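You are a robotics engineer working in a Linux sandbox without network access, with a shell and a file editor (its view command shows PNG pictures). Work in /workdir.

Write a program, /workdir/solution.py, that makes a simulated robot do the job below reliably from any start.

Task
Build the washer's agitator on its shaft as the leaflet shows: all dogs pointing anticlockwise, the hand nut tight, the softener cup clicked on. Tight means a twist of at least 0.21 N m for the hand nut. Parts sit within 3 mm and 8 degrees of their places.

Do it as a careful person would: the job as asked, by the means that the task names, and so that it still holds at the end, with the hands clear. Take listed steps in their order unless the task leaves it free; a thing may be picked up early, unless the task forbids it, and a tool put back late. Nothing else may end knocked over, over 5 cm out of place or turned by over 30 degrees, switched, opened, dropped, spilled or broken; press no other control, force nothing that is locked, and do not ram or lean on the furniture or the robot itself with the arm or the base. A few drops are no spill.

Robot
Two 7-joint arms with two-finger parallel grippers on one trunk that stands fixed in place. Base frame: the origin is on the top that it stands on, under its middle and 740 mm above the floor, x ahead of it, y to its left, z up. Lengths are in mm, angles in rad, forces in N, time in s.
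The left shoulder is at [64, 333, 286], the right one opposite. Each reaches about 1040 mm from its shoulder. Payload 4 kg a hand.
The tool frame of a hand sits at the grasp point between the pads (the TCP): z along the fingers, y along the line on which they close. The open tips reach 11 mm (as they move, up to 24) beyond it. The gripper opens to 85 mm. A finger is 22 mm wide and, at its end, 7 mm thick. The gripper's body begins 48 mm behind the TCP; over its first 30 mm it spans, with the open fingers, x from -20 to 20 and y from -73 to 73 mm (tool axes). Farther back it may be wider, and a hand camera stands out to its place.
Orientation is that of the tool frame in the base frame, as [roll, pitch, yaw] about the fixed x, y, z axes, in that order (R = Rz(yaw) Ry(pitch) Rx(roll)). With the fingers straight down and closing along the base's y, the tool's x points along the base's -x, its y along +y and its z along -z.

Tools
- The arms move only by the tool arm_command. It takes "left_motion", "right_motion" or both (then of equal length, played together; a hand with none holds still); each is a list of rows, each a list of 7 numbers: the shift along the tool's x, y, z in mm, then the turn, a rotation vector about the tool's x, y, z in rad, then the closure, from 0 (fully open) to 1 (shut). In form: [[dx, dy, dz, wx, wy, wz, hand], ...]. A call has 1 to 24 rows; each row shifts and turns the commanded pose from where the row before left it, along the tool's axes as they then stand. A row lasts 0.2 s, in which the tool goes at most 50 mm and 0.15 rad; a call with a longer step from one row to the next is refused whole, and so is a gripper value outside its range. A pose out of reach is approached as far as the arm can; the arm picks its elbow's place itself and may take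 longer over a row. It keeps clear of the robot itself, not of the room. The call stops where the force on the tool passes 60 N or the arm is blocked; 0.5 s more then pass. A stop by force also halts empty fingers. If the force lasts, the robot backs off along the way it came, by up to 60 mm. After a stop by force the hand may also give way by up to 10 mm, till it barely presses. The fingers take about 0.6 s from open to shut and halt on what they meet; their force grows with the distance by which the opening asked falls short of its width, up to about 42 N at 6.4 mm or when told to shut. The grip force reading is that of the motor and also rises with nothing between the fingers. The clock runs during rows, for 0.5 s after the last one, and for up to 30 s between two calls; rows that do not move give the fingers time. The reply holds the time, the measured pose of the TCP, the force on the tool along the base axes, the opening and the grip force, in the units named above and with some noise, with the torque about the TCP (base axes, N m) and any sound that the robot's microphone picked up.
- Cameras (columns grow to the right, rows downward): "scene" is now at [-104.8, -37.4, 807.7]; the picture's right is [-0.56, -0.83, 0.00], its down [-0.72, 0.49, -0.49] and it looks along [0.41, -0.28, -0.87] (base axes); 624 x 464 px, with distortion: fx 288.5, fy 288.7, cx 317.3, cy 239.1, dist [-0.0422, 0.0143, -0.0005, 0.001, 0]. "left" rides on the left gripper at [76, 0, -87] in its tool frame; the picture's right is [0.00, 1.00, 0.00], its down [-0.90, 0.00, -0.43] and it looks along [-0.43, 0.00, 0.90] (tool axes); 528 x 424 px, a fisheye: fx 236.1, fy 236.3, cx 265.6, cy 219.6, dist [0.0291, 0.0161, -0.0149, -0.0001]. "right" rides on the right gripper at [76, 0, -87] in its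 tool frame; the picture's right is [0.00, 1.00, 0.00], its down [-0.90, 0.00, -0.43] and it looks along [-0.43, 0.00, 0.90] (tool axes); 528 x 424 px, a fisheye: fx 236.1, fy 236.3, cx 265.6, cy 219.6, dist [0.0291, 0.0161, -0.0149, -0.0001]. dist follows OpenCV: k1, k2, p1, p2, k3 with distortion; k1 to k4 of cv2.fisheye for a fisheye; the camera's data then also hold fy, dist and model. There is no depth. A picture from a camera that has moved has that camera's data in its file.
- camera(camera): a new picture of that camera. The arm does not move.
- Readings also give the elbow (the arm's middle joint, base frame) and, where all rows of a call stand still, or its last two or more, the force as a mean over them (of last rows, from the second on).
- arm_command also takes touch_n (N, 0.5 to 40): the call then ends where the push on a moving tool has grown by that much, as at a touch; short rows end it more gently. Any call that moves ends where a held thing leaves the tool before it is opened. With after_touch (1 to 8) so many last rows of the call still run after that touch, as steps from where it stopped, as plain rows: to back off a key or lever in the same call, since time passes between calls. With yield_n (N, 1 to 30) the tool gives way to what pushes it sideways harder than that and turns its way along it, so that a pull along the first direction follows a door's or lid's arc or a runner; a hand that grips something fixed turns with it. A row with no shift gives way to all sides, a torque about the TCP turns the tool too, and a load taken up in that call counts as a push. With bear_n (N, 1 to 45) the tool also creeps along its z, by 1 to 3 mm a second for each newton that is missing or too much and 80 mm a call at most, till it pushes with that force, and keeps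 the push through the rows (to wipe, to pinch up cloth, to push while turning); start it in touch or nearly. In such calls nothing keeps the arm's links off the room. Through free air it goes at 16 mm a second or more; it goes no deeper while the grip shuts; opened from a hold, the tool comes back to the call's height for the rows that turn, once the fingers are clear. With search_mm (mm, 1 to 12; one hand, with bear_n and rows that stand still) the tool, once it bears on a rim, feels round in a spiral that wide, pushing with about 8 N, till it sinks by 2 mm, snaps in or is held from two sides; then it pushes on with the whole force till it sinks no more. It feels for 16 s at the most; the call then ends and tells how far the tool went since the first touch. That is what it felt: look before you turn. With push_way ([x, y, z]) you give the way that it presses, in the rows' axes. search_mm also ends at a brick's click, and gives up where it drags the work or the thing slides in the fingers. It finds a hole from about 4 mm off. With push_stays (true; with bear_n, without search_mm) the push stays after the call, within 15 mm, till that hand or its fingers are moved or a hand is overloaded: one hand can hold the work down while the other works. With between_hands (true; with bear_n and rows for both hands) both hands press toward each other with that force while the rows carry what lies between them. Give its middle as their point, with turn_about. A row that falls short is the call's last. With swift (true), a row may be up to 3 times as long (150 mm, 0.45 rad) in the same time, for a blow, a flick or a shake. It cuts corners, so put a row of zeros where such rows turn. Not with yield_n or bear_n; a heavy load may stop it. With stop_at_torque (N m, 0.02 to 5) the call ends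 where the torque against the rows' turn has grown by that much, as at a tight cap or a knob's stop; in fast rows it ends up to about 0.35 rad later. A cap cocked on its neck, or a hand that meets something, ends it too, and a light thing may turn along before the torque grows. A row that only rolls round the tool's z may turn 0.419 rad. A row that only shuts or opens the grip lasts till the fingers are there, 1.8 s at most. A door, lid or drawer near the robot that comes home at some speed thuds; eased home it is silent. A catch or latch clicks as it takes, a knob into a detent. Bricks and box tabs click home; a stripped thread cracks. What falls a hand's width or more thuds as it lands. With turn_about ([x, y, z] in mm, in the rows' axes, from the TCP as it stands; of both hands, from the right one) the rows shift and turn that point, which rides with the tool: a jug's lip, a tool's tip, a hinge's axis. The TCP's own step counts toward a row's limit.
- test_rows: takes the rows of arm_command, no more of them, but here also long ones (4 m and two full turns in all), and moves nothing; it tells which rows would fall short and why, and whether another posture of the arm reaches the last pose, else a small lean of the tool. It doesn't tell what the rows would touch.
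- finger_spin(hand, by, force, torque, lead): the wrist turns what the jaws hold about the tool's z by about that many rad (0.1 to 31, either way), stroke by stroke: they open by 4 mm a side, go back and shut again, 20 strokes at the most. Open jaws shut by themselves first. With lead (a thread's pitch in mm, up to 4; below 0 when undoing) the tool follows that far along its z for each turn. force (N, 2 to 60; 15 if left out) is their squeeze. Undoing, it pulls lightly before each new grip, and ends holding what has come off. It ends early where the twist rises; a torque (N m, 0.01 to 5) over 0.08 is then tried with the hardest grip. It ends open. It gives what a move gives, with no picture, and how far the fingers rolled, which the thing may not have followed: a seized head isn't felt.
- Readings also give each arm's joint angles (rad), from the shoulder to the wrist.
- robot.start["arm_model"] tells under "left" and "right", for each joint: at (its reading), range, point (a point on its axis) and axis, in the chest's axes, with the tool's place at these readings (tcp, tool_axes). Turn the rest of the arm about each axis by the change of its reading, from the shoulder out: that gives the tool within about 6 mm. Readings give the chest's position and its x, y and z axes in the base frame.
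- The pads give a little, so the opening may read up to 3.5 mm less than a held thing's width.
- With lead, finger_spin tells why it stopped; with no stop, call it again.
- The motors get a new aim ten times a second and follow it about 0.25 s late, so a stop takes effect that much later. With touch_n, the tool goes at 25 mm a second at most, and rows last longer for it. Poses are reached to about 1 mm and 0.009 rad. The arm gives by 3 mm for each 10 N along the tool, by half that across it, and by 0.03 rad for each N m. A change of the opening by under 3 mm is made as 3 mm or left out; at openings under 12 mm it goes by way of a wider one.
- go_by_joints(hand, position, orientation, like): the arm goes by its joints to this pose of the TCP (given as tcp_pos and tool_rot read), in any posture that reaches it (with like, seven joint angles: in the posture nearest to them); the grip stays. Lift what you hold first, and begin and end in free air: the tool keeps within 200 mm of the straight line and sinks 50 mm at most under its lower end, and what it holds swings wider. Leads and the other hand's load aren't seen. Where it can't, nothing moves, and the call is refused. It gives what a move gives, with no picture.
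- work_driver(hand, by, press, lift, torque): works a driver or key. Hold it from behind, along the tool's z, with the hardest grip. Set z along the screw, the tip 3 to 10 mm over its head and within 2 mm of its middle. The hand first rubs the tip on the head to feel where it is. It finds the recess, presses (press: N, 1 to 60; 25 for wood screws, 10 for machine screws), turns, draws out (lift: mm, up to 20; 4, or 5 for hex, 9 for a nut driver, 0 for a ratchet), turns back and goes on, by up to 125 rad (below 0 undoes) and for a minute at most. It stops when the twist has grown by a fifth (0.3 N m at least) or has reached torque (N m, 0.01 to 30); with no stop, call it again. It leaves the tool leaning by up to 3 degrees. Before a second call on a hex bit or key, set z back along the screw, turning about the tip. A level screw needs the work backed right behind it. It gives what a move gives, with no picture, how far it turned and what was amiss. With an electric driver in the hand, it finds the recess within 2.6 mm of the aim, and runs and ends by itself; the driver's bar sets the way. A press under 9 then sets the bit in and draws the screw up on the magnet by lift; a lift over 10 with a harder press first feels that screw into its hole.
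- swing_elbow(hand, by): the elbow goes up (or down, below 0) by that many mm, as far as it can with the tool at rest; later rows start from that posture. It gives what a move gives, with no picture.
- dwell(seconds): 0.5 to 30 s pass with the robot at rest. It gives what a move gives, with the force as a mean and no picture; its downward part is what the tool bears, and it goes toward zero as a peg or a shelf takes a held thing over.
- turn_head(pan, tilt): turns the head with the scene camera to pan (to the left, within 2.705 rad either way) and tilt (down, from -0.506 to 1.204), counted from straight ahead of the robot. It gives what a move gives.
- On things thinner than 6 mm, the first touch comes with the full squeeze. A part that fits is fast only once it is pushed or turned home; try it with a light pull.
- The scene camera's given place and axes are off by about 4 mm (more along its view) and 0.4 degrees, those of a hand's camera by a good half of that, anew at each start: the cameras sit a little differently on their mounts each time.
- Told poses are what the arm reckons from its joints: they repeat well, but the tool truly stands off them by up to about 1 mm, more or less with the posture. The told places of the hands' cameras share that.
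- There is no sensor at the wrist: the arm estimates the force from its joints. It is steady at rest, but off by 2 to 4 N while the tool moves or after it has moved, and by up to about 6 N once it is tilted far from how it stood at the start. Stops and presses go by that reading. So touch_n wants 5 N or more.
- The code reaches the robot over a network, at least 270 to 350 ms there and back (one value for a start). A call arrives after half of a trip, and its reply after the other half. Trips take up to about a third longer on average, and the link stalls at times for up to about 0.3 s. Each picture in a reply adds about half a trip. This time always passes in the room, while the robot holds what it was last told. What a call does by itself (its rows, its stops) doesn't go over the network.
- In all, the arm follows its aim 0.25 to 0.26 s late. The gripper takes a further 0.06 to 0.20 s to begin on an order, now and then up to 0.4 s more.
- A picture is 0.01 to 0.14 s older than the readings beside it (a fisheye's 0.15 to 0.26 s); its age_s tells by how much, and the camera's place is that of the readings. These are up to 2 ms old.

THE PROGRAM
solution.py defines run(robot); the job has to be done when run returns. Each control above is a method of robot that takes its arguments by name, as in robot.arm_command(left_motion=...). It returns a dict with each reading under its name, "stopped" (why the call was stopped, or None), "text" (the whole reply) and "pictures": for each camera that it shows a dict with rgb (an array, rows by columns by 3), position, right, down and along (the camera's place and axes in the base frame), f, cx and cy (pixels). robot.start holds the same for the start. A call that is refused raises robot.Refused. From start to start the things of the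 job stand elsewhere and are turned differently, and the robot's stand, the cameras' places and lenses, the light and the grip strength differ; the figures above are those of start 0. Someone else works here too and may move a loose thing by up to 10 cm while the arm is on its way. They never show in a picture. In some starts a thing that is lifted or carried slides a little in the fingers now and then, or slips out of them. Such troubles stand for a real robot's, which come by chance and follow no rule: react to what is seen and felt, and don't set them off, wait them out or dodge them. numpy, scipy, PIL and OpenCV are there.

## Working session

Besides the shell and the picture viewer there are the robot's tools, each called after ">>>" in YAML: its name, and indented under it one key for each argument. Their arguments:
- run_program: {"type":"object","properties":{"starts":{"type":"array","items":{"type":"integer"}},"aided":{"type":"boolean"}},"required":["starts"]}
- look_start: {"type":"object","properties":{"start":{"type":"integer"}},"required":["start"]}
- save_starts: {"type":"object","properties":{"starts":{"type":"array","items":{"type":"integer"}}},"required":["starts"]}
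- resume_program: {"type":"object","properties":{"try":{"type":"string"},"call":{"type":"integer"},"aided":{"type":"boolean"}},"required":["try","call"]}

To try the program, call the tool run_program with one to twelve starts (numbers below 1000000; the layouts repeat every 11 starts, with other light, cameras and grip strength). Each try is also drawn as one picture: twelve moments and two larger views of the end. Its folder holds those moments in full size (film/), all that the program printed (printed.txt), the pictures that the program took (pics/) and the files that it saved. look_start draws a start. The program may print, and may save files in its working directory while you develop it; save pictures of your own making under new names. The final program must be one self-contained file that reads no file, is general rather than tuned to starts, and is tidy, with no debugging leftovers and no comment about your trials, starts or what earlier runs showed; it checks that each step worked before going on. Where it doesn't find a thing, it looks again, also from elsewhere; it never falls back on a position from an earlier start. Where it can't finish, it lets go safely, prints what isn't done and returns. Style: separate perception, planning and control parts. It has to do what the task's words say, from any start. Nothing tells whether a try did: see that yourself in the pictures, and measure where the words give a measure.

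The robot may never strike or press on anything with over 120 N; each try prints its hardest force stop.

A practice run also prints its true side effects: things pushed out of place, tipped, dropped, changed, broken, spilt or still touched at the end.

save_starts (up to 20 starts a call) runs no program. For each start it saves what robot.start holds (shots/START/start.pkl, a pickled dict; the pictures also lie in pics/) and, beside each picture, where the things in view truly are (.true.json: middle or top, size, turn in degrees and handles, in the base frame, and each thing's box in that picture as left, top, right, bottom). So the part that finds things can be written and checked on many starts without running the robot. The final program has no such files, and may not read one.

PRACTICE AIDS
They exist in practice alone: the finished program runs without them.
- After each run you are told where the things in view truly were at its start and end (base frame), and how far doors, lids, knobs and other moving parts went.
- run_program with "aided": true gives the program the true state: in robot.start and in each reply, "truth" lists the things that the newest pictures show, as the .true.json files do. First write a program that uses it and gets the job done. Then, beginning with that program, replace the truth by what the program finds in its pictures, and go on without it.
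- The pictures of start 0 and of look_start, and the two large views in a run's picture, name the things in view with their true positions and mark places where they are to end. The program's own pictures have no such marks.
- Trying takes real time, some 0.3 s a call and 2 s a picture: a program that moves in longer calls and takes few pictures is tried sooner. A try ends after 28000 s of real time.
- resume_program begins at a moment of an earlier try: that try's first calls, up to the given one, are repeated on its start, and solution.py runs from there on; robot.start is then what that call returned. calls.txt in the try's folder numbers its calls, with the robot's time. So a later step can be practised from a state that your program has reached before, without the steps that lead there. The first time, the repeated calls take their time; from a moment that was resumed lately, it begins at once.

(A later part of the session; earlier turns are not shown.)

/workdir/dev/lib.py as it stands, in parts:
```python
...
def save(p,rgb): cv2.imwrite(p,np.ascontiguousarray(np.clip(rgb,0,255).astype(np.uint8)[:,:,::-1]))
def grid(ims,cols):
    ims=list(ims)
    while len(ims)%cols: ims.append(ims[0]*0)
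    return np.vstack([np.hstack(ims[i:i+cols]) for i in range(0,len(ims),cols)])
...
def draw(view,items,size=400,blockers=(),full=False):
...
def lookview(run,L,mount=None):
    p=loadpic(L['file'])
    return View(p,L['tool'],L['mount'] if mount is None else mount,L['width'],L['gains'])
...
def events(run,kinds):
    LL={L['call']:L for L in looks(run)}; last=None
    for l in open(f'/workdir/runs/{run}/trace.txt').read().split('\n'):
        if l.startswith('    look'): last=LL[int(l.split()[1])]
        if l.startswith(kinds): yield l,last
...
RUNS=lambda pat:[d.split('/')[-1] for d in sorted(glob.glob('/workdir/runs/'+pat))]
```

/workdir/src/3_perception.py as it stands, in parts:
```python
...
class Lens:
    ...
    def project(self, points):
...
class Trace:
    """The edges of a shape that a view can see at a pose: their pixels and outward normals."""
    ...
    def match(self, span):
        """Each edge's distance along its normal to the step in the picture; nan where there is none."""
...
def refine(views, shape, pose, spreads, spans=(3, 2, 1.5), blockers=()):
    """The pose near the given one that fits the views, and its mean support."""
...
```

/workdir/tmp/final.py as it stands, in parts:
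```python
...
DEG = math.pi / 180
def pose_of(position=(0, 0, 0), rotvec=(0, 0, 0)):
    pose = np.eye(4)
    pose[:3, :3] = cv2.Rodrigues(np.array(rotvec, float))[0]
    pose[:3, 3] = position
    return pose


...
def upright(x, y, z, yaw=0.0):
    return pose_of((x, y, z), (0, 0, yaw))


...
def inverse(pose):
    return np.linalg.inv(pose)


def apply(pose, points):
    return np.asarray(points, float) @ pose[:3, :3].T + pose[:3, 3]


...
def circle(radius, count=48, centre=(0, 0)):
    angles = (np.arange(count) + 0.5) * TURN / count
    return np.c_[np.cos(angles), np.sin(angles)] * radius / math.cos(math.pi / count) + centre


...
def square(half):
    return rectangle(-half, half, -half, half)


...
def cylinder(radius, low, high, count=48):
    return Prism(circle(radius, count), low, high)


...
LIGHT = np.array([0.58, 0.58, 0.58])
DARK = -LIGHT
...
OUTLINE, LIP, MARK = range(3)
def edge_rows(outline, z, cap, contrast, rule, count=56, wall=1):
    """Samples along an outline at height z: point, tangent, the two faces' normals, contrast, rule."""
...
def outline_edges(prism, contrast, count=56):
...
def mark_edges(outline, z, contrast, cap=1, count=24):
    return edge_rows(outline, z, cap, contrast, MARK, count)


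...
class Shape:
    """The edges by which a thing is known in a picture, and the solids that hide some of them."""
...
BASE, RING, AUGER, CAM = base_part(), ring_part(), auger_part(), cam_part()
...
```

```bash
cd /workdir; sed -n 1,290p src/6_job.py
```

```text
# ======================================================================================================
# The job
# ======================================================================================================

TRIES = 6
NUT_TORQUE = 0.45
PARKING = {"left": tool_down((300, 600, 400), 45 * DEG), "right": tool_down((330, -580, 420), -45 * DEG)}
LOOKOUTS = [tool_down(position, heading * DEG) for position, heading in (
    ((250, -200, 400), 15), ((200, 80, 400), 20), ((210, -540, 400), -20))]
MORE_LOOKOUTS = [tool_down(position, heading * DEG) for position, heading in (
    ((330, -400, 380), -10), ((340, -60, 380), 45), ((230, 130, 380), 90), ((130, -60, 400), 110),
    ((120, -560, 420), -70))]
SHAFT_STANDS = (-75, 76), (0, 0), (75, 76)
# Shifts and turns with which a part that has stuck is tried again.
JIGGLES = [(0, 0, 0)] + [(*radius * direction(k * 2.4)[:2], (-1) ** k * radius * 2.5 * DEG)
                         for k, radius in enumerate(0.5 * np.sqrt(np.arange(1, 19)))]


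class Impossible(Exception):
    """The job cannot be finished."""


@dataclass(eq=False)
class Load:
    """A part in a hand, with its pose in the tool frame."""
    arm: Arm
    part: Part
    grip: np.ndarray
    pinch: Pinch
    width: float

    @property
    def pose(self):
        return self.arm.pose @ self.grip

    @property
    def held(self):
        return self.arm.width > 0.5 * self.width

    @property
    def points(self):
        """Points on the hand and throughout the part, in the tool frame."""
        return np.vstack([hand_points(self.arm.width), apply(self.grip, self.part.filling)])

    def tool_for(self, pose):
        return pose @ inverse(self.grip)

    def check_held(self):
        if not self.held:
            raise Setback(f"the {self.part.name} is not in the hand")


class Job:
    def __init__(self, robot):
        self.robot = robot
        self.arms = {side: Arm(robot, side) for side in (BUILDER, HELPER)}
        self.builder = self.arms[BUILDER]
        self.linkages = {side: arm.linkage for side, arm in self.arms.items()}
        self.bench = Bench()
        self.load = None
        self.failed_grasps = []     # a grasp counts as failed from its beginning until it has worked
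        self.used_places = []       # where parts have been set down
        self.begun = False          # whether the part that is due may be on the shaft already
        self.upset = set()          # the kinds of part that may have fallen over
        self.lost_at = []           # where such a part left the fingers

    def obstacles(self, but=None):
        return [Obstacle(block) for block in self.bench.blocks(but)]

    # ---- finding things

    def survey(self):
        """Finds the shaft and the parts, and measures how the builder's camera sits."""
        self.arms[HELPER].travel(PARKING[HELPER])
        arm, views, plate = self.builder, [], None
        arm.set_opening(85)
        for lookout in LOOKOUTS + MORE_LOOKOUTS:
            if plate is None or len(views) < len(LOOKOUTS):
                arm.travel(lookout)
                views.append(arm.look())
                found = find_plate(views[-1]) if plate is None else None
                plate = found[0] if found and found[1] > 0.6 else plate
        if plate is None:
            raise Impossible("the shaft's plate was not found")
        note("plate", plate[:2, 3].round(1))
        if min(apart(plate, upright(*foot, 0)) for foot in ARM_FOOT.values()) < BASE.radius + 40:
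            raise Impossible("an arm's foot stands where the vaned base has to go")
        self.bench.shaft = plate
        close_views = list(self.shaft_views(260, (-75, 76), (-75, 0), (0, 0), (75, 0), (75, 76)))
        self.leave_shaft()
        error, self.bench.shaft, support = calibrate(views + close_views, plate)
        arm.mount = arm.mount @ error
        note("calibration", error[:3, 3].round(2), self.bench.shaft[:2, 3].round(2), round(yaw_of(self.bench.shaft) / DEG, 2), round(support, 2))
        if support < 0.5:
            raise Impossible("the shaft could not be measured")
        for view in views:
            view.lens = Lens(view.lens.picture, view.tool @ arm.mount)
            self.bench.update(view)
        for lookout in MORE_LOOKOUTS:
            if self.bench.missing:
                self.look_from(lookout)
        note("map", [(t.part.name, t.middle[:2].round().tolist(), round(t.merit, 2)) for t in self.bench.loose])

    def shaft_views(self, height, *stands):
        """Pictures of the shaft from above, each with a twist of the wrist in degrees and a step back from it."""
        arm, shaft = self.builder, self.bench.shaft[:3, 3]
        for twist, back in stands:
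            heading = arm.linkage.bearing(shaft) + twist * DEG
            self.go_over_shaft(tool_down(shaft + UP * height - back * direction(heading), heading))
            yield arm.look()

    def go_over_shaft(self, tool):
        """Brings the builder's empty hand to a pose above the agitator."""
        arm = self.builder
        self.make_way_for(arm)
        arm.rise_to(tool[2, 3])
        if apart(arm.aim, tool) > 130 or np.linalg.norm(turn_between(arm.aim, tool)) > 1.7:
            self.leave_shaft()
            arm.travel(staging_pose(raised(tool, max(TRAVEL_HEIGHTS[0] - tool[2, 3], 0)), arm.linkage))
        arm.go(raised(tool, max(arm.aim[2, 3] - tool[2, 3], 0)))
        arm.go(tool)

    def leave_shaft(self):
        arm = self.builder
        if self.bench.shaft is not None and apart(arm.aim, self.bench.shaft) < 130:
            arm.rise_to(TRAVEL_HEIGHTS[0])
            arm.go(staging_pose(arm.aim, arm.linkage))

    def look_from(self, lookout):
        self.make_way_for(self.builder)
        self.leave_shaft()
        self.builder.travel(lookout)
        view = self.builder.look()
        self.bench.update(view)
        note("searched", [(t.part.name, t.middle[:2].round().tolist(), round(t.merit, 2)) for t in self.bench.loose])
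        return view

    def search(self, part):
        """The known parts of a kind; while there is none, looks from one place after another."""
        for lookout in LOOKOUTS + MORE_LOOKOUTS:
            if not self.bench.known(part):
                self.look_from(lookout)
        return self.bench.known(part)

    def likely_places(self, part):
        """Where a part may lie: where it was lost, where it seems to stand, then wherever its colour shows."""
        while self.lost_at:
            yield self.lost_at.pop()
        yield from [thing.middle for thing in self.bench.known(part)]
        for lookout in LOOKOUTS + MORE_LOOKOUTS:
            view = self.look_from(lookout)
            yield from [thing.middle for thing in self.bench.known(part)] + self.bench.colour_spots(view, part)

    def track_down(self, part):
        """Examines one likely place after another; gives the part, whichever way up, and the views of it."""
        examined = []
        for place in self.likely_places(part):
            if all(np.hypot(*(place - other)[:2]) > 20 for other in examined):
                examined.append(place)
                views = list(self.views_round(part, place))
                thing = self.bench.examine(views, part, place)
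                note("examined", part.name, place.round().tolist(), len(views), thing and (thing.middle.round(1), thing.pose[2, :3].round(2), round(thing.merit, 2), [round(f[0]) for f in FITS[:1]]))
                if thing and self.grasp_for(thing):
                    return thing, views
        failure = Setback if self.failed_grasps else Impossible
        self.failed_grasps.clear()
        raise failure(f"the {part.name} was not found where it can be taken")

    def views_round(self, part, place):
        """Close pictures from several sides of a place where the part may lie."""
        arm = self.builder
        self.make_way_for(arm)
        for tool in plan_stands(part, place, self.obstacles(), arm.linkage):
            overhead = arm.linkage.overhead(tool)
            if apart(tool, self.bench.shaft) < 130:
                self.go_over_shaft(overhead)
            else:
                self.leave_shaft()
                arm.travel(overhead)
            arm.set_opening(85)
            arm.go(tool)
            yield arm.look()
            arm.go(overhead)

    # ---- taking parts

    def seats(self, part):
        return seat_choices(part, self.bench.shaft, self.bench.free_pins() if part is DOG else ())

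    def seat_for(self, part, grip):
        return plan_seat(grip, self.seats(part), self.builder.linkage)

    def grasp_for(self, thing):
        grasps = plan_grasps(thing, self.obstacles(but=thing), self.linkages,
                             lambda grip: self.seat_for(thing.part, grip) is not None)
        return next((grasp for grasp in grasps if not any(grasp.like(failed) for failed in self.failed_grasps)), None)

    def choose_grasp(self, part, things):
        grasps = list(filter(None, map(self.grasp_for, things)))
        if not grasps:
            raise Setback(f"the {part.name} was not found where it can be taken")
        return min(grasps, key=lambda grasp: grasp.cost + 100 * max(0.8 - grasp.thing.merit, 0))

    def last_look(self, grasp, views):
        """The thing as seen from over its grasp, or None if it is not there; views are the builder's close ones."""
        arm, thing = self.arms[grasp.side], grasp.thing
        if thing.standing:
            arm.set_opening(grasp.opening)
            arm.go(raised(grasp.tool, LOOK_HEIGHT))
        else:
            self.hover(grasp)
        view = arm.look()
        if views and grasp.side == HELPER:
            return self.bench.confirm(view, thing, trusted=False)
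        if thing.standing:
            thing.seen_from = 1000
            self.bench.update(view)
            found = [other for other in self.bench.known(thing.part) if other.seen_from < 400]
        else:
            found = [self.bench.examine(views + [view], thing.part, thing.middle)]
            note("close-up", [f and (f.middle.round(1), f.pose[2, :3].round(2), round(f.merit, 2)) for f in found], [(round(e), f.pose[2, :3].round(1).tolist()) for e, f in FITS[:1] + [f for f in FITS if f[1].pose[2, 0] * FITS[0][1].pose[2, 0] < -0.5][:1]])
        near = (other for other in found if other and np.linalg.norm(other.middle - thing.middle) < 14)
        return next(near, None) or self.bench.confirm(view, thing, trusted=True)

    def approach(self, part):
        """Brings a hand over a part; gives the grasp as planned from there."""
        for _ in range(TRIES):
            if part in self.upset:
                thing, views = self.track_down(part)
                planned = self.grasp_for(thing)
            else:
                planned, views = self.choose_grasp(part, self.search(part)), []
            arm = self.arms[planned.side]
            note("approach", part.name, planned.side, planned.tool[:3, 3].round(1), round(yaw_of(planned.tool) / DEG), round(lean_of(planned.tool) / DEG), planned.pinch.width, round(planned.cost, 1), planned.for_mounting)
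            self.leave_shaft()
            self.make_way_for(arm)
            self.failed_grasps.append(planned)
            overhead = arm.linkage.overhead(planned.tool)
            arm.travel(overhead)
            thing = self.last_look(planned, views)
            if thing:
                self.failed_grasps.remove(planned)
            grasp = thing and self.grasp_for(thing)
            if grasp and grasp.side == planned.side:
                if np.linalg.norm(turn_between(planned.tool, grasp.tool)) > 0.3:
                    arm.rise_to(overhead[2, 3])
                    arm.travel(arm.linkage.overhead(grasp.tool))
                return grasp
            note("not there", [(t.part.name, t.middle[:2].round().tolist(), round(t.merit, 2)) for t in self.bench.loose])
            arm.rise_to(overhead[2, 3])
        raise Setback(f"the {part.name} was not where it had been seen")

    def make_way_for(self, arm):
        for other in self.arms.values():
            if other is not arm and apart(other.aim, PARKING[other.side]) > 10:
                other.rise_to(TRAVEL_HEIGHTS[1])
                other.travel(PARKING[other.side])

    def hover(self, grasp):
        """Comes down till the open fingers are just short of a part; gives that pose."""
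        arm = self.arms[grasp.side]
        corners = apply(inverse(grasp.tool) @ grasp.thing.pose, grasp.thing.part.corners)
        above = grasp.tool @ pose_of((0, 0, max(corners[:, 2].min() - finger_reach(grasp.pinch.width), -25) - 12))
        arm.set_opening(grasp.opening)
        arm.go(raised(above, arm.aim[2, 3] - above[2, 3]))
        arm.go(raised(above, min(arm.aim[2, 3] - above[2, 3], LOOK_HEIGHT)))
        arm.move(above, 12, touch_n=TOUCH)
        arm.settle(above, within=0.6)
        return above

    def close_on(self, grasp):
        """Comes down round a part and shuts the fingers on it."""
        arm, tool, name = self.arms[grasp.side], grasp.tool, grasp.thing.part.name
        above = self.hover(grasp)
        touched = not arm.move(arm.aim @ inverse(above) @ tool, 4, touch_n=TOUCH)
        if touched and arm.pose[2, 3] > tool[2, 3] + (2 if grasp.for_mounting else 4):
            raise Setback(f"the fingers met something on the way to the {name}")
        arm.set_opening(0)
        if not -grasp.pinch.give < arm.width - grasp.pinch.width < 4:
            raise Setback(f"the fingers did not close on the {name}")
        self.load = Load(arm, grasp.thing.part, inverse(arm.pose) @ grasp.thing.pose, grasp.pinch, arm.width)

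    def pick(self, grasp):
        """Takes a part up; tells whether it is held so that it can be mounted."""
        thing = grasp.thing
        self.failed_grasps.append(grasp)
        self.close_on(grasp)
        load, arm = self.load, self.load.arm
```

```bash
cd /workdir; sed -n 291,570p src/6_job.py; cat src/0_debug.py; cat dev/lib.py dev/ed.py dev/build.sh
```

```text
        if grasp.for_mounting:
            view = arm.look()
            held = fit_on_table(view, thing, 8)
            if not held:
                self.load = None
                raise Setback(f"the {thing.part.name} is not seen between the fingers")
            load.grip = inverse(view.tool) @ held.pose
            note("grip", thing.part.name, load.grip[:3, 3].round(2), round(yaw_of(load.grip) / DEG, 1), round(held.merit, 2), "moved", (held.pose - thing.pose)[:2, 3].round(2))
        self.bench.forget(thing)
        self.failed_grasps.remove(grasp)
        arm.go(raised(arm.aim, 20), 10)
        load.check_held()
        return grasp.for_mounting and self.seat_for(thing.part, load.grip) is not None

    def fetch(self, part):
        """Gets the part into the builder's hand, by way of a better place if need be."""
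        for _ in range(TRIES):
            if self.pick(self.approach(part)):
                return
            self.set_down()
        raise Setback(f"the {part.name} could not be taken the right way")

    def carry(self, tool):
        """Brings the hand with its load over a pose."""
        load, arm = self.load, self.load.arm
        path = plan_carry(arm.aim, tool, load.points, self.obstacles(), Obstacle(self.bench.table), arm.linkage)
        note("carry", [round(p[2, 3]) for p in path])
        if not arm.follow(path, 22):
            raise Setback(f"the arm was stopped while it carried the {load.part.name}")
        load.check_held()

    def recheck_grip(self):
        """Looks at the load and allows for a slide in the fingers; tells whether there was one."""
        load = self.load
        grip = fit_in_hand(load.arm.look(), load.part, load.grip)
        note("recheck", None if grip is None else ((grip - load.grip)[:3, 3].round(1), (turn_between(load.grip, grip) / DEG).round(1)))
        if grip is not None:
            load.grip = grip
        return grip is not None

    def set_down(self):
        """Puts the load on a free piece of the table, as near upright as the hand can lean there."""
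        load, arm, obstacles = self.load, self.load.arm, self.obstacles()
        places = free_places(Thing(load.part, load.pose), obstacles, Obstacle(self.bench.table),
                             self.builder.linkage, self.used_places)
        tools = (plan_set_down(load.part, load.grip, lean, places, obstacles, arm.linkage)
                 for lean in (righting_lean(load.grip, load.pinch, lean_of(arm.aim))[0], lean_of(arm.aim)))
        tool = next((tool for tool in tools if tool is not None), None)
        if tool is None:
            raise Impossible("there is no free place on the table")
        note("set down", tool[:3, 3].round(), [round(x / DEG) for x in righting_lean(load.grip, load.pinch, lean_of(arm.aim))])
        self.used_places.append(Thing(load.part, tool @ load.grip).middle)
        level = tool_down((*tool[:2, 3], TRAVEL_HEIGHTS[1]), yaw_of(tool))
        steep = abs(lean_of(tool)) > SLIGHT_LEAN
        self.carry(level if steep else tool)
        if steep:
            height = leaning_height(tool, load.points, obstacles, arm.linkage)
            note("lean at", height)
            arm.go(raised(level, height - level[2, 3]), 22)
            arm.travel(raised(tool, height - tool[2, 3]))
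        arm.go(raised(tool, 20), 20)
        arm.lower(22, 3)
        load.check_held()
        self.bench.loose.append(Thing(load.part, laid_flat(Thing(load.part, tool @ load.grip)), seen_from=1000))
        self.let_go(load.width + 14)
        arm.rise_to(tool[2, 3] + 60, 15)
        arm.rise_to(level[2, 3])
        arm.travel(level)

    def let_go(self, opening):
        self.load.arm.set_opening(opening)
        self.load = None

    # ---- mounting parts

    def slide_on(self, seat, height):
        """Lowers the load from a height along its guide, shifting it or feeling round wherever it sticks."""
        load, arm, part = self.load, self.builder, self.load.part
        for count, (dx, dy, turn) in enumerate(JIGGLES):
            above = shifted(seat, (dx, dy, height - part.seat)) @ upright(0, 0, 0, turn * (part.symmetry == 4))
            arm.go(load.tool_for(above), 15)
            arm.settle(load.tool_for(above), load.grip[:3, 3])
            load.check_held()
            lowest = max(part.seat - 2, SHAFT_TOP - 45 - (arm.pose - load.pose)[2, 3])
            free = arm.lower(height - lowest, 4, 12)
            home = (THREAD_START if part is NUT else part.seat) + HEIGHT_TOLERANCE
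            note("lowered", part.name, (load.pose - seat)[:3, 3].round(1), round(load.pose[2, 3], 1), free)
            if not free and load.pose[2, 3] > home and count % 6 == 0:
                self.recheck_grip()
            if not free and load.pose[2, 3] > home and part is RETAINER:
                arm.press(TOUCH, 0.6, search_mm=2)
            height = load.pose[2, 3]
            if free or height < home or (count > 1 and height < part.guided):
                return
            height += 3
            arm.rise_to(arm.aim[2, 3] + 3)
        raise Setback(f"the {part.name} would not go on")

    def tighten(self, seat):
        """Screws the nut down from where it rests on the thread."""
        arm, height = self.builder, self.load.pose[2, 3]
        self.load = None

        def hold():
            return tool_down((*seat[:2, 3], height + NUT.tips[0] + finger_reach(NUT.width)), yaw_of(arm.aim))

        if arm.pose[2, 3] > hold()[2, 3] + 2:
            arm.set_opening(NUT.opening)
            arm.go(hold())
            arm.set_opening(0)
        arm.press(5, 0.6)
        for _ in range(TRIES):
            angle, tight = arm.spin(20, NUT_TORQUE)
            note("spin", angle, tight)
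            height = max(height - angle / TURN * THREAD_PITCH, NUT.seat)
            arm.go(hold())
            if tight:
                return
        raise Setback("the hand nut did not come tight")

    def click_on(self):
        """Presses the cup home and tries it with a light pull."""
        arm = self.builder
        for force in (22, 35):
            arm.press(force, 1.6)
            if not arm.move(raised(arm.aim, 6), 1, touch_n=TOUCH):
                return
            arm.lower(8)
        raise Setback("the softener cup did not click on")

    def put_on(self, seat, height):
        """Slides the load to its seat, fastens it if it has a fastening, and lets go."""
        part, arm = self.load.part, self.builder
        self.slide_on(seat, height)
        if part is NUT:
            self.tighten(seat)
        else:
            if part is CUP:
                self.click_on()
            self.let_go(part.width + (5 if part is DOG else 10))
        arm.rise_to(max(arm.aim[2, 3] + 45, SHAFT_TOP + 45), 20)

    def mount_again(self, thing, seat):
        """Takes hold of a part that is on its guide but not as it should be, and brings it to its seat."""
        grasp = plan_regrasp(thing, self.builder.linkage)
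        note("take again", thing.part.name, (thing.pose - seat)[:3, 3].round(1), round(wrap(yaw_of(thing.pose) - yaw_of(seat)) / DEG, 1))
        self.go_over_shaft(raised(grasp.tool, max(SHAFT_TOP + 45 - grasp.tool[2, 3], 45)))
        self.close_on(grasp)
        self.recheck_grip()
        self.put_on(seat, thing.pose[2, 3])

    def inspect(self, views, part, seats, others):
        """A part on the shaft and its seat. One view hardly tells a height, so more are used till it is seen seated."""
        useful, thing, seat = [], None, None
        for view in views:
            fit = fit_on_shaft(useful + [view], part, seats, others)
            note("confirm", part.name, len(useful) + 1, fit and ((fit.pose - (s := nearest_seat(fit, seats)))[:3, 3].round(1), round(wrap(yaw_of(fit.pose) - yaw_of(s)) / DEG, 1), round(fit.merit, 2), round(yaw_of(s) / DEG)))
            if fit:
                useful, thing, seat = useful + [view], fit, nearest_seat(fit, seats)
                if is_seated(thing, seat):
                    break
        if thing and thing.pose[2, 3] < part.guided:
            thing.pose[:2, 3] = seat[:2, 3]
        return thing, seat

    def find_on_shaft(self, part, seats):
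        """Looks for a part on or over one of the seats, first from where the hand is; gives it and the seat."""
        seats = seats if part is DOG else seats[:1]
        views = self.shaft_views(max(SHAFT_TOP, part.seat + part.height) + 45, *SHAFT_STANDS)
        if len(seats) == 1 and apart(self.builder.aim, self.bench.shaft) < 50:
            views = itertools.chain([self.builder.look()], views)
        return self.inspect(views, part, seats, self.bench.mounted)

    def dogs_in_place(self):
        """Looks at the mounted dogs again; the first that has swung or gone is set right or is due once more."""
        dogs = [thing for thing in self.bench.mounted if thing.part is DOG]
        for dog, views in zip(dogs, itertools.tee(self.shaft_views(SHAFT_TOP + 45, *SHAFT_STANDS), len(dogs))):
            others = [thing for thing in self.bench.mounted if thing is not dog]
            thing, seat = self.inspect(views, DOG, [dog.pose], others)
            if not (thing and is_seated(thing, seat)):
                self.bench.mounted, self.begun = others, True
                if thing:
                    self.mount_again(thing, seat)
                return False
        return True

    def add(self, part):
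        """One try at mounting the part that is due, from wherever it is."""
        thing, seat = self.find_on_shaft(part, self.seats(part)) if self.begun else (None, None)
        if thing is None:
            self.begun = False
            if part is RETAINER and not self.dogs_in_place():
                return
            self.fetch(part)
            seat = self.seat_for(part, self.load.grip)
            self.begun = True
            self.carry(self.load.tool_for(seat))
            self.recheck_grip()
            self.put_on(seat, part.entry + 4)
        elif part in (NUT, CUP) or not is_seated(thing, seat):
            self.mount_again(thing, seat)
        thing, seat = self.find_on_shaft(part, [seat])
        if not (thing and is_seated(thing, seat)):
            raise Setback(f"the {part.name} is not seen in its seat")
        self.bench.mounted.append(Thing(part, seat))
        self.begun, self.lost_at = False, []

    # ---- the whole

    def put_back(self):
        """Puts the load on the table, unless it is fast on the shaft."""
        load = self.load
        lift = SHAFT_TOP + CARRY_MARGIN - load.pose[2, 3]
        if lift > 0 and apart(load.pose, self.bench.shaft) < 40 and not load.arm.lower(-lift, 4, 12):
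            self.let_go(load.part.width + 8)
        else:
            self.set_down()
            self.begun = False

    def recover(self):
        """Gets the hands empty and up after a setback, and looks at what lies under them."""
        if self.load and self.load.held:
            self.put_back()
        if self.load:
            self.begun = apart(self.load.pose, self.bench.shaft) < 60
            self.lost_at = [self.load.pose[:3, 3] * (1, 1, 0)]
            self.load = None
        for arm in self.arms.values():
            if arm.closure == 1:
                arm.set_opening(arm.width + 10)
            if arm.aim[2, 3] < TRAVEL_HEIGHTS[1]:
                arm.rise_to(TRAVEL_HEIGHTS[1] + 20, 20)
                arm.set_opening(85)
                self.bench.update(arm.look())

    def build(self):
        self.survey()
        tries, shaken = collections.Counter(), False
        while self.bench.due:
            part = self.bench.due[0]
            tries[part] += 1
            if tries[part] > TRIES + 3 * LEAFLET_ORDER.count(part):
                raise Impossible(f"the {part.name} could not be mounted")
            try:
                if shaken:
                    self.recover()
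                shaken = False
                self.add(part)
            except Setback as setback:
                print(f"Trying again: {setback}.")
                note("SETBACK", setback)
                self.upset.add(part)
                shaken = True

    def stand_back(self):
        """Leaves the hands empty and clear of the work. A load that has no better place goes straight down."""
        for _ in range(TRIES):
            try:
                self.recover()
                self.leave_shaft()
                self.builder.travel(PARKING[BUILDER])
                return self.make_way_for(self.builder)
            except (Setback, Impossible):
                if self.load and self.load.held:
                    self.load.arm.lower(self.load.pose[2, 3])
                    self.let_go(self.load.width + 10)


def run(robot):
    job = Job(robot)
    try:
        job.build()
        print("The agitator is built.")
    except (Impossible, Setback) as reason:
        print(f"Stopped: {reason}. Not mounted: {', '.join(part.name for part in job.bench.due)}.")
    finally:
        job.stand_back()
CALLS = [0]
CALL_LIMIT = 2500
def note(*words):
    with open("trace.txt", "a") as f: print(*words, file=f)
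def trace(arm, tag=""):
    r = arm.reading; h = arm.side
    extra = [l for l in r['text'].split('\n') if not l.startswith(('left', 'right', 'chest', 'head', 't:', 'truth'))]
    note('   ', CALLS[0], h[0], r['t'], r[h + '_tcp_pos'], r[h + '_tool_rot'], 'F', r[h + '_contact_force'], 'w', r[h + '_grip_width'], r[h + '_grasp_force'], 'q', [round(q, 1) for q in r[h + '_joint angles']], tag or '', *[e[:110] for e in extra])
def trace_look(arm, view):
    import pickle
    with open("looks.pkl", "ab") as f: pickle.dump(dict(call=CALLS[0], side=arm.side, tool=view.tool, mount=arm.mount, width=arm.width, gains=view.gains, truth=LAST.get('truth')), f)
    note('    look', CALLS[0])
LAST = {}
class DevLimit(BaseException): pass
class Counted:
    def __init__(self, robot): self._robot = robot; self.start = robot.start; self.Refused = robot.Refused
    def __getattr__(self, name):
        def call(**kw):
            CALLS[0] += 1
            if CALLS[0] > CALL_LIMIT: raise DevLimit()
            r = getattr(self._robot, name)(**kw); LAST.clear(); LAST.update(r); return r
        return call
if 'run' in globals():
    _run = run
    def run(robot):
        try: _run(Counted(robot))
        except DevLimit: print("DEV LIMIT")
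        print("calls", CALLS[0])
import glob, json, pickle, sys, time
for _f in sorted(glob.glob('/workdir/src/[0-9]*.py')): exec(compile(open(_f).read(),_f,'exec'))
def save(p,rgb): cv2.imwrite(p,np.ascontiguousarray(np.clip(rgb,0,255).astype(np.uint8)[:,:,::-1]))
def grid(ims,cols):
    ims=list(ims)
    while len(ims)%cols: ims.append(ims[0]*0)
    return np.vstack([np.hstack(ims[i:i+cols]) for i in range(0,len(ims),cols)])
def loadpic(png):
    p=json.load(open(png[:-4]+'.json')); p['rgb']=cv2.imread(png)[:,:,::-1].copy(); return p
MOUNT=pose_from_axes((76,0,-87),[(0,1,0),(-.9026,0,-.4305),(-.4305,0,.9026)])
def loadview(png,width=85,mount=np.zeros(6),gains=None):
    p=loadpic(png); tool=None
    if p['model']=='fisheye': tool=pose_from_axes(p['position'],[p[a] for a in ('right','down','along')])@inverse(MOUNT)
    return View(p,mount,gains,tool,width)
ER=np.array([.99,.14,.9,.0034,.002,.004])
NAMES={'vaned base':BASE,'thrust ring':RING,'spiral auger':AUGER,'drive cam':CAM,'agitator dog':DOG,'dog retainer':RETAINER,'hand nut':NUT,'softener cup':CUP}
def truth(s):
    T={}
    for c in ('scene','left','right'):
        for t in json.load(open(f'/workdir/shots/{s%11}/pics/000_{c}.true.json'))['things']:
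            if t['name'] in NAMES: T[(t['name'],tuple(t['centre']))]=t
    return list(T.values())
def draw(view,items,size=400,blockers=(),full=False):
    trs=[Trace(view,sh,p,blockers=blockers) for sh,p in items]
    allp=np.vstack([t.pixels for t in trs]+[np.zeros((0,2))])
    if full or not len(allp): c0=np.array(view.free.shape[::-1])/2; half=c0[0]
    else: c0=(allp.min(0)+allp.max(0))/2; half=max(15,np.abs(allp-c0).max()*1.25)
    k=size/2/half; M=np.array([[k,0,size/2-k*c0[0]],[0,k,size/2-k*c0[1]]])
    src=np.clip(view.rgb,0,255).astype(np.uint8); src[view.free==0]=(src[view.free==0]*.7+[30,0,30]).astype(np.uint8)
    im=cv2.warpAffine(src,M,(size,size),flags=cv2.INTER_CUBIC)
    for t in trs:
        o=t.match(2.)
        for p,d in zip(t.pixels,o): cv2.circle(im,tuple((((p-c0)*k+size/2)*16).astype(int)),18,(0,255,0) if abs(d)<.9 else (255,0,0),-1,16,4)
    return im
def runviews(run,mount=np.zeros(6)):
    fs=[f for f in sorted(glob.glob(f'/workdir/runs/{run}/pics/*_right.png'),key=lambda f:int(f.split('/')[-1].split('_')[0])) if '/000_' not in f]
    return fs,loadview(fs[0]).gains
def looks(run):
    out=[]
    with open(f'/workdir/runs/{run}/looks.pkl','rb') as f:
        while True:
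            try: out.append(pickle.load(f))
            except EOFError: break
    fs=[f for f in sorted(glob.glob(f'/workdir/runs/{run}/pics/*.png'),key=lambda f:int(f.split('/')[-1].split('_')[0])) if '/000_' not in f]
    for L,f in zip(out,fs[len(fs)-len(out):]): L['file']=f
    return out
def lookview(run,L,mount=None):
    p=loadpic(L['file'])
    return View(p,L['tool'],L['mount'] if mount is None else mount,L['width'],L['gains'])
def at(run,call): return lookview(run,[L for L in looks(run) if L['call']==call][0])
def startview(s,side):
    st=pickle.load(open(f'/workdir/shots/{s}/start.pkl','rb')); p=st['pictures'][side]
    told=pose_from_axes(p['position'],[p[a] for a in ('right','down','along')])
    return View(p,told@inverse(MOUNT),MOUNT,85)
def truepose(q):
    part=NAMES[q['name']]; return upright(*q['centre'][:2],q['foot_top_z'][0],q['yaw']*DEG)@pose_of(-part.middle*(1,1,0))
def events(run,kinds):
    LL={L['call']:L for L in looks(run)}; last=None
    for l in open(f'/workdir/runs/{run}/trace.txt').read().split('\n'):
        if l.startswith('    look'): last=LL[int(l.split()[1])]
        if l.startswith(kinds): yield l,last
def shaft_of(run):
    import re
    l=[l for l in open(f'/workdir/runs/{run}/trace.txt') if l.startswith('calib')][0]; n=[float(x) for x in re.findall(r'-?\d+\.?\d*',l)]
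    return upright(n[3],n[4],0,n[5]*DEG)
RUNS=lambda pat:[d.split('/')[-1] for d in sorted(glob.glob('/workdir/runs/'+pat))]
def sub(f,a,b):
    f='/workdir/src/'+[x for x in __import__('os').listdir('/workdir/src') if x.startswith(str(f))][0]
    s=open(f).read(); assert s.count(a)==1,(f,a,s.count(a)); open(f,'w').write(s.replace(a,b))
def between(f,a,b,new):
    f='/workdir/src/'+[x for x in __import__('os').listdir('/workdir/src') if x.startswith(str(f))][0]
    s=open(f).read(); i=s.index(a); j=s.index(b,i) if b else len(s); open(f,'w').write(s[:i]+new+s[j:])
#!/bin/bash
# dev build: with trace notes; $1 = optional experiment file
cd /workdir; cat src/1_*.py src/2_*.py src/3_*.py src/4_*.py src/5_*.py src/6_*.py > solution.py; printf '\n\n' >> solution.py
[ -n "$1" ] && cat dev/$1 >> solution.py
cat src/0_debug.py >> solution.py
python3 -c "import ast;ast.parse(open('/workdir/solution.py').read())" && python3 -m pyflakes solution.py 2>/dev/null; wc -l solution.py
```

```bash
cd /workdir; cat tmp/t91.py; echo ------; cat tmp/t92.py; echo ------; cat tmp/t89.py; echo -----; cat tmp/aud.py; ls runs | tail -30
```

```text
exec(open('/workdir/dev/lib.py').read())
import re, multiprocessing as mp
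PN={p.name:p for p in LEAFLET_ORDER}
def one(run):
    out=[]; LL=looks(run)
    pl=[]
    for L in LL[:3]:
        f=find_plate(lookview(run,L)); pl.append(round(f[1],2) if f and apart(f[0],upright(200,-250,0))<12 else -(f[1] if f else 0))
    g=None
    for l,L in events(run,('grip ','recheck','take again','set down')):
        if l.startswith('grip'):
            m=re.match(r'grip ([a-z ]+) \[(.*?)\] (\S+) (\S+) moved',l); part=PN[m[1]]
            g=pose_of([float(x) for x in m[2].split()],(0,0,0))@upright(0,0,0,float(m[3])*DEG)@pose_of(rotvec=(np.pi,0,0))
        elif l.startswith('recheck') and g is not None:
            if part.symmetry:
                n=fit_in_hand(lookview(run,L),part,g)
                if n is not None or 'None' not in l: out.append((run,part.name,l[8:].replace('array',''),None if n is None else ((n-g)[:3,3].round(1),(turn_between(g,n)/DEG).round(1)[2])))
            g=None
        else: g=None
    return pl,out
runs=[r for p in ('038_*','041_*','043_*','048_*') for r in RUNS(p)]
with mp.Pool(2) as P: R=P.map(one,runs)
A=np.array([r[0] for r in R]); print(np.sort(A,0)[:5],np.median(A,0))
for r in R:
    for o in r[1]: print(*o)
------
exec(open('/workdir/dev/lib.py').read())
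import re
PN={p.name:p for p in LEAFLET_ORDER}
ims=[]
for run,name in (('048_start80','vaned base'),('041_start75','vaned base'),('038_start64','vaned base'),('043_start66','drive cam')):
    g=None; part=PN[name]
    sq=Shape(mark_edges(square(6.3),part.height,DARK,count=32)+mark_edges(circle(14),part.height,LIGHT,count=2))
    for l,L in events(run,('grip '+name,'recheck')):
        if l.startswith('grip'):
            m=re.match(r'grip ([a-z ]+) \[(.*?)\] (\S+) (\S+) moved',l)
            g=pose_of([float(x) for x in m[2].split()],(0,0,0))@upright(0,0,0,float(m[3])*DEG)@pose_of(rotvec=(np.pi,0,0)); v0=lookview(run,L)
        elif g is not None:
            v=lookview(run,L); n=fit_in_hand(v,part,g)
            ims+=[draw(v0,[(sq,v0.tool@g)],300),draw(v,[(sq,v.tool@g)],300),draw(v,[(sq,v.tool@n)],300),draw(v,[(part.shape,v.tool@n)],300)]
            print([round(Trace(v,part.shape,v.tool@x).support(),2) for x in (g,n)]); break
save('/workdir/tmp/a.png',grid(ims,4))
------
exec(open('/workdir/dev/lib.py').read())
import re, multiprocessing as mp
def one(run):
    out=[]
    s=int(run.split('start')[1])
    try: LL=looks(run)
    except Exception: return out
    idx={L['call']:i for i,L in enumerate(LL)}
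    T={NAMES[q['name']]:truepose(q) for q in truth(s)}
    for l,L in events(run,('grip vaned','grip drive')):
        part=BASE if 'vaned' in l else CAM
        if part not in T: continue
        v=lookview(run,L); w=lookview(run,LL[idx[L['call']]-1]); tp=T[part]
        if apart(v.tool,tp)>5: continue
        err=lambda p: wrap(yaw_of(p)-yaw_of(tp),TURN/4)/DEG
        a=locate(w,part,tp[:3,3],8)
        b=fit_on_table(v,a,8)
        sq=Shape(mark_edges(square(6.3),part.height,DARK,count=32))
        c,cs=refine([v],sq,scan(v,sq,[a.pose],2)[0][1],(2,2,2,0,0,.1))
        d,ds=refine([v],part.shape,a.pose,(3,3,1.5,.01,.01,.1),spans=(4,2.5,1.5))
        out.append((part.name,run,err(a.pose),a.merit,err(b.pose) if b else np.nan,b.merit if b else 0,err(c),cs,err(d),ds,*(c-a.pose)[:3,3],*(d-b.pose)[:3,3]))
    return out
runs=[r for p in ('037_*','038_*','041_*','042_*','043_*','047_*','048_*') for r in RUNS(p)]
with mp.Pool(8) as P: R=sum(P.map(one,runs),[])
np.set_printoptions(precision=2,suppress=True,linewidth=200)
for n in ('vaned base','drive cam'):
    A=np.array([r[2:] for r in R if r[0]==n]); print(n,len(A)); print(' mean',np.nanmean(A,0)); print(' std ',np.nanstd(A,0)); print(' min ',np.nanmin(A,0)); print(' max ',np.nanmax(A,0))
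-----
import re,glob,collections,numpy as np
G=collections.defaultdict(list);C=collections.defaultdict(list);K=[];M=collections.defaultdict(list)
for f in [f for p in ('037','038','041','042','043','047','048') for f in glob.glob(f'/workdir/runs/{p}_*/trace.txt')]:
    for l in open(f):
        m=re.match(r'grip ([a-z ]+) \[.*\] (\S+) (\S+) moved',l)
        if m: G[m[1]].append(float(m[3]))
        m=re.match(r'confirm ([a-z ]+) \[.*\] (\S+) (\S+)$',l) or re.match(r'confirm ([a-z ]+) 1 \(array.*\), (\S+), (\S+),',l)
        if m: C[m[1]].append(float(m[3]))
        if l.startswith('calib'): K.append([float(x) for x in re.findall(r'-?\d+\.?\d*',l)])
        if l.startswith('map'):
            L=eval(l[4:]); M['count'].append(len(L))
            for n,p,me in L: M[n].append(me)
for T,n in((G,'grip'),(C,'confirm'),(M,'map')):
    print(n)
    for k,v in T.items(): print('  ',k,len(v),sorted(v)[:6],np.median(v))
K=np.array(K);print(K.min(0),K.max(0))
041_start77
041_start78
042_start67
042_start78
043_start66
043_start67
043_start68
043_start69
043_start71
043_start72
044_start72
045_start72
046_start56
047_start66
047_start67
047_start68
047_start69
047_start72
048_start79
048_start80
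048_start82
048_start83
048_start84
048_start85
048_start86
048_start87
048_start88
048_start89
048_start90
048_start94
```

```bash
cd /workdir; cat > tmp/t93.py <<'E'
exec(open('/workdir/dev/lib.py').read())
import re
ims=[]
for run in ('048_start80','041_start75','048_start83'):
    g=None; part=BASE
    for l,L in events(run,('grip vaned','recheck')):
        if l.startswith('grip'):
            m=re.match(r'grip ([a-z ]+) \[(.*?)\] (\S+) (\S+) moved',l)
            g=pose_of([float(x) for x in m[2].split()],(0,0,0))@upright(0,0,0,float(m[3])*DEG)@pose_of(rotvec=(np.pi,0,0)); v0=lookview(run,L)
        elif g is not None:
            v=lookview(run,L)
            top=Shape(outline_edges(cylinder(21.5,150,165),LIGHT)+mark_edges(square(6.3),165,DARK,count=32),[cylinder(21.5,4,165)])
            ims+=[draw(v0,[(top,v0.tool@g)],500),draw(v,[(top,v.tool@g)],500)]
            break
save('/workdir/tmp/a.png',grid(ims,2))
E
python3 tmp/t93.py
```

```text
(no output)
```

View /workdir/tmp/a.png

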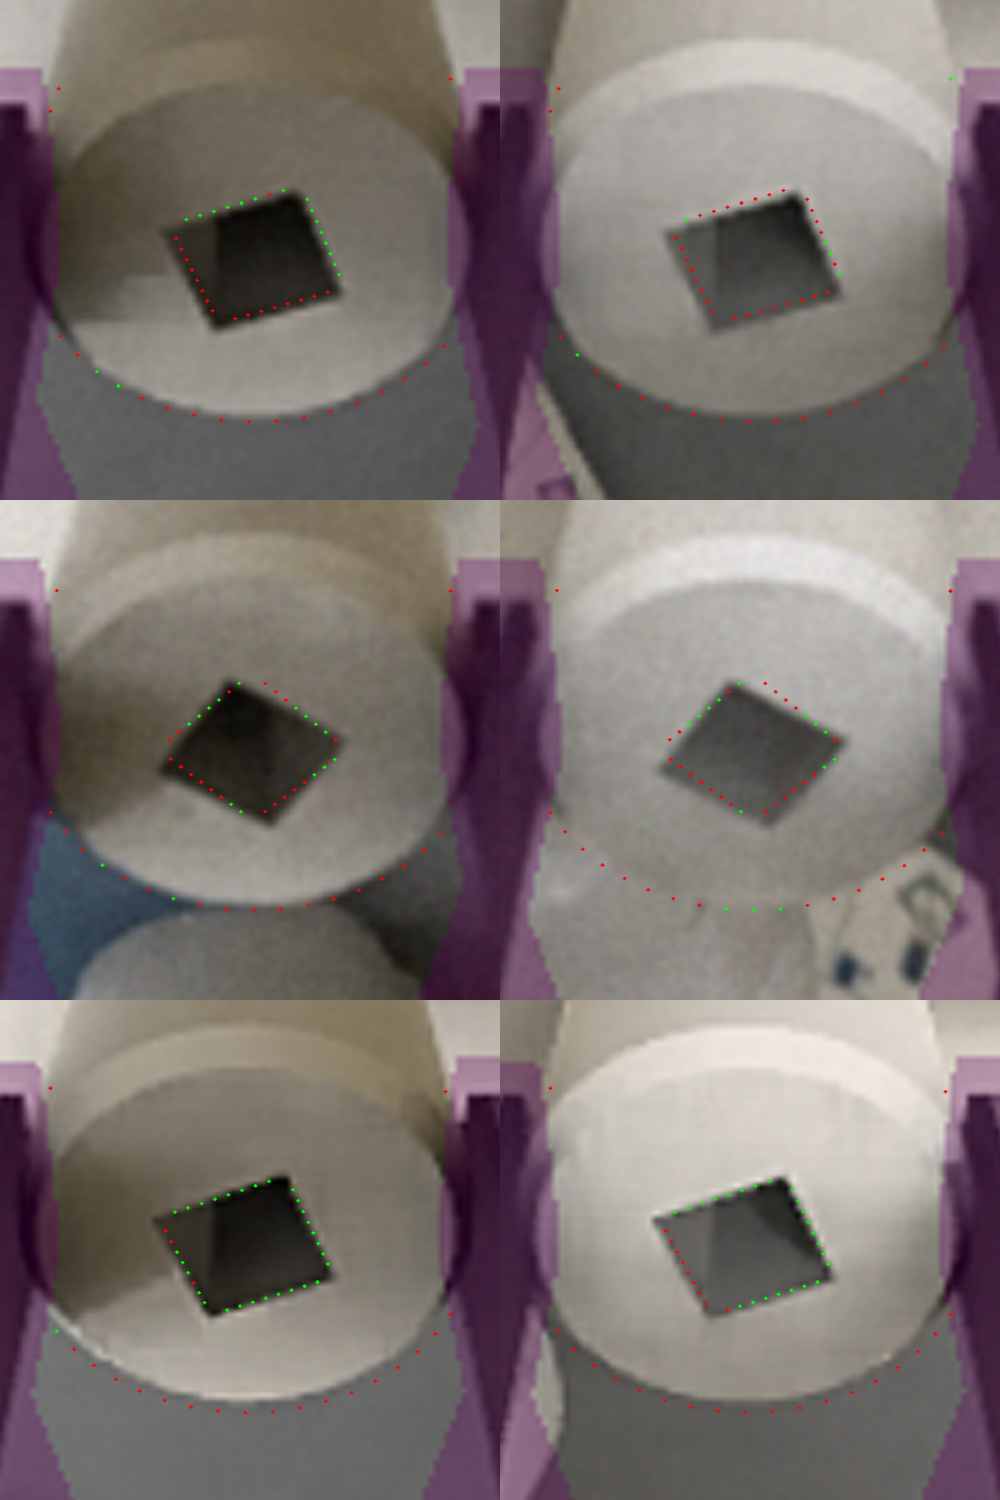

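```bash
cd /workdir; cat > tmp/t94.py <<'E'
exec(open('/workdir/dev/lib.py').read())
import re, multiprocessing as mp
def one(run):
    out=[]
    for l,L in events(run,('grip vaned',)):
        m=re.match(r'grip ([a-z ]+) \[(.*?)\] (\S+) (\S+) moved',l)
        g=pose_of([float(x) for x in m[2].split()],(0,0,0))@upright(0,0,0,float(m[3])*DEG)@pose_of(rotvec=(np.pi,0,0)); v=lookview(run,L)
        sq=Shape(mark_edges(square(6.3),165,DARK,count=32))
        p=v.tool@g
        c=max((refine([v],sq,p@upright(0,0,0,t*DEG),(2,2,.01,0,0,.1)) for t in (0,-12,12)),key=lambda f:f[1])[0]
        t=Trace(v,sq,c); mm=np.linalg.norm(v.lens.project(apply(c,t.points*(1+1/6.3,1+1/6.3,1)))-t.pixels,axis=1)
        o=t.match(2.); px=((v.lens.project(apply(c,t.points*(1+1/6.3,1+1/6.3,1)))-t.pixels)*t.normals).sum(1)
        hs=6.3+np.nanmedian(o/px)
        top=Shape(edge_rows(circle(20.3),165,1,LIGHT,OUTLINE))
        t=Trace(v,top,c); o=t.match(4.); px=((v.lens.project(apply(c,t.points*(1+1/20.3,1+1/20.3,1)))-t.pixels)*t.normals).sum(1)
        out.append((hs,20.3+np.nanmedian(o/px),v.width if hasattr(v,'width') else L['width'],*(inverse(v.tool)@c)[:3,3]))
    return out
runs=[r for p in ('038_*','041_*','043_*','048_*') for r in RUNS(p)]
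with mp.Pool(2) as P: R=np.array(sum(P.map(one,runs),[]))
np.set_printoptions(precision=2,suppress=True,linewidth=200)
print(np.nanmedian(R,0),np.nanstd(R,0))
E
OMP_NUM_THREADS=1 python3 tmp/t94.py
```

```text
[  6.52  19.97  43.7   -0.6    0.07 174.  ] [0.05 0.11 0.19 0.32 0.18 0.27]
```

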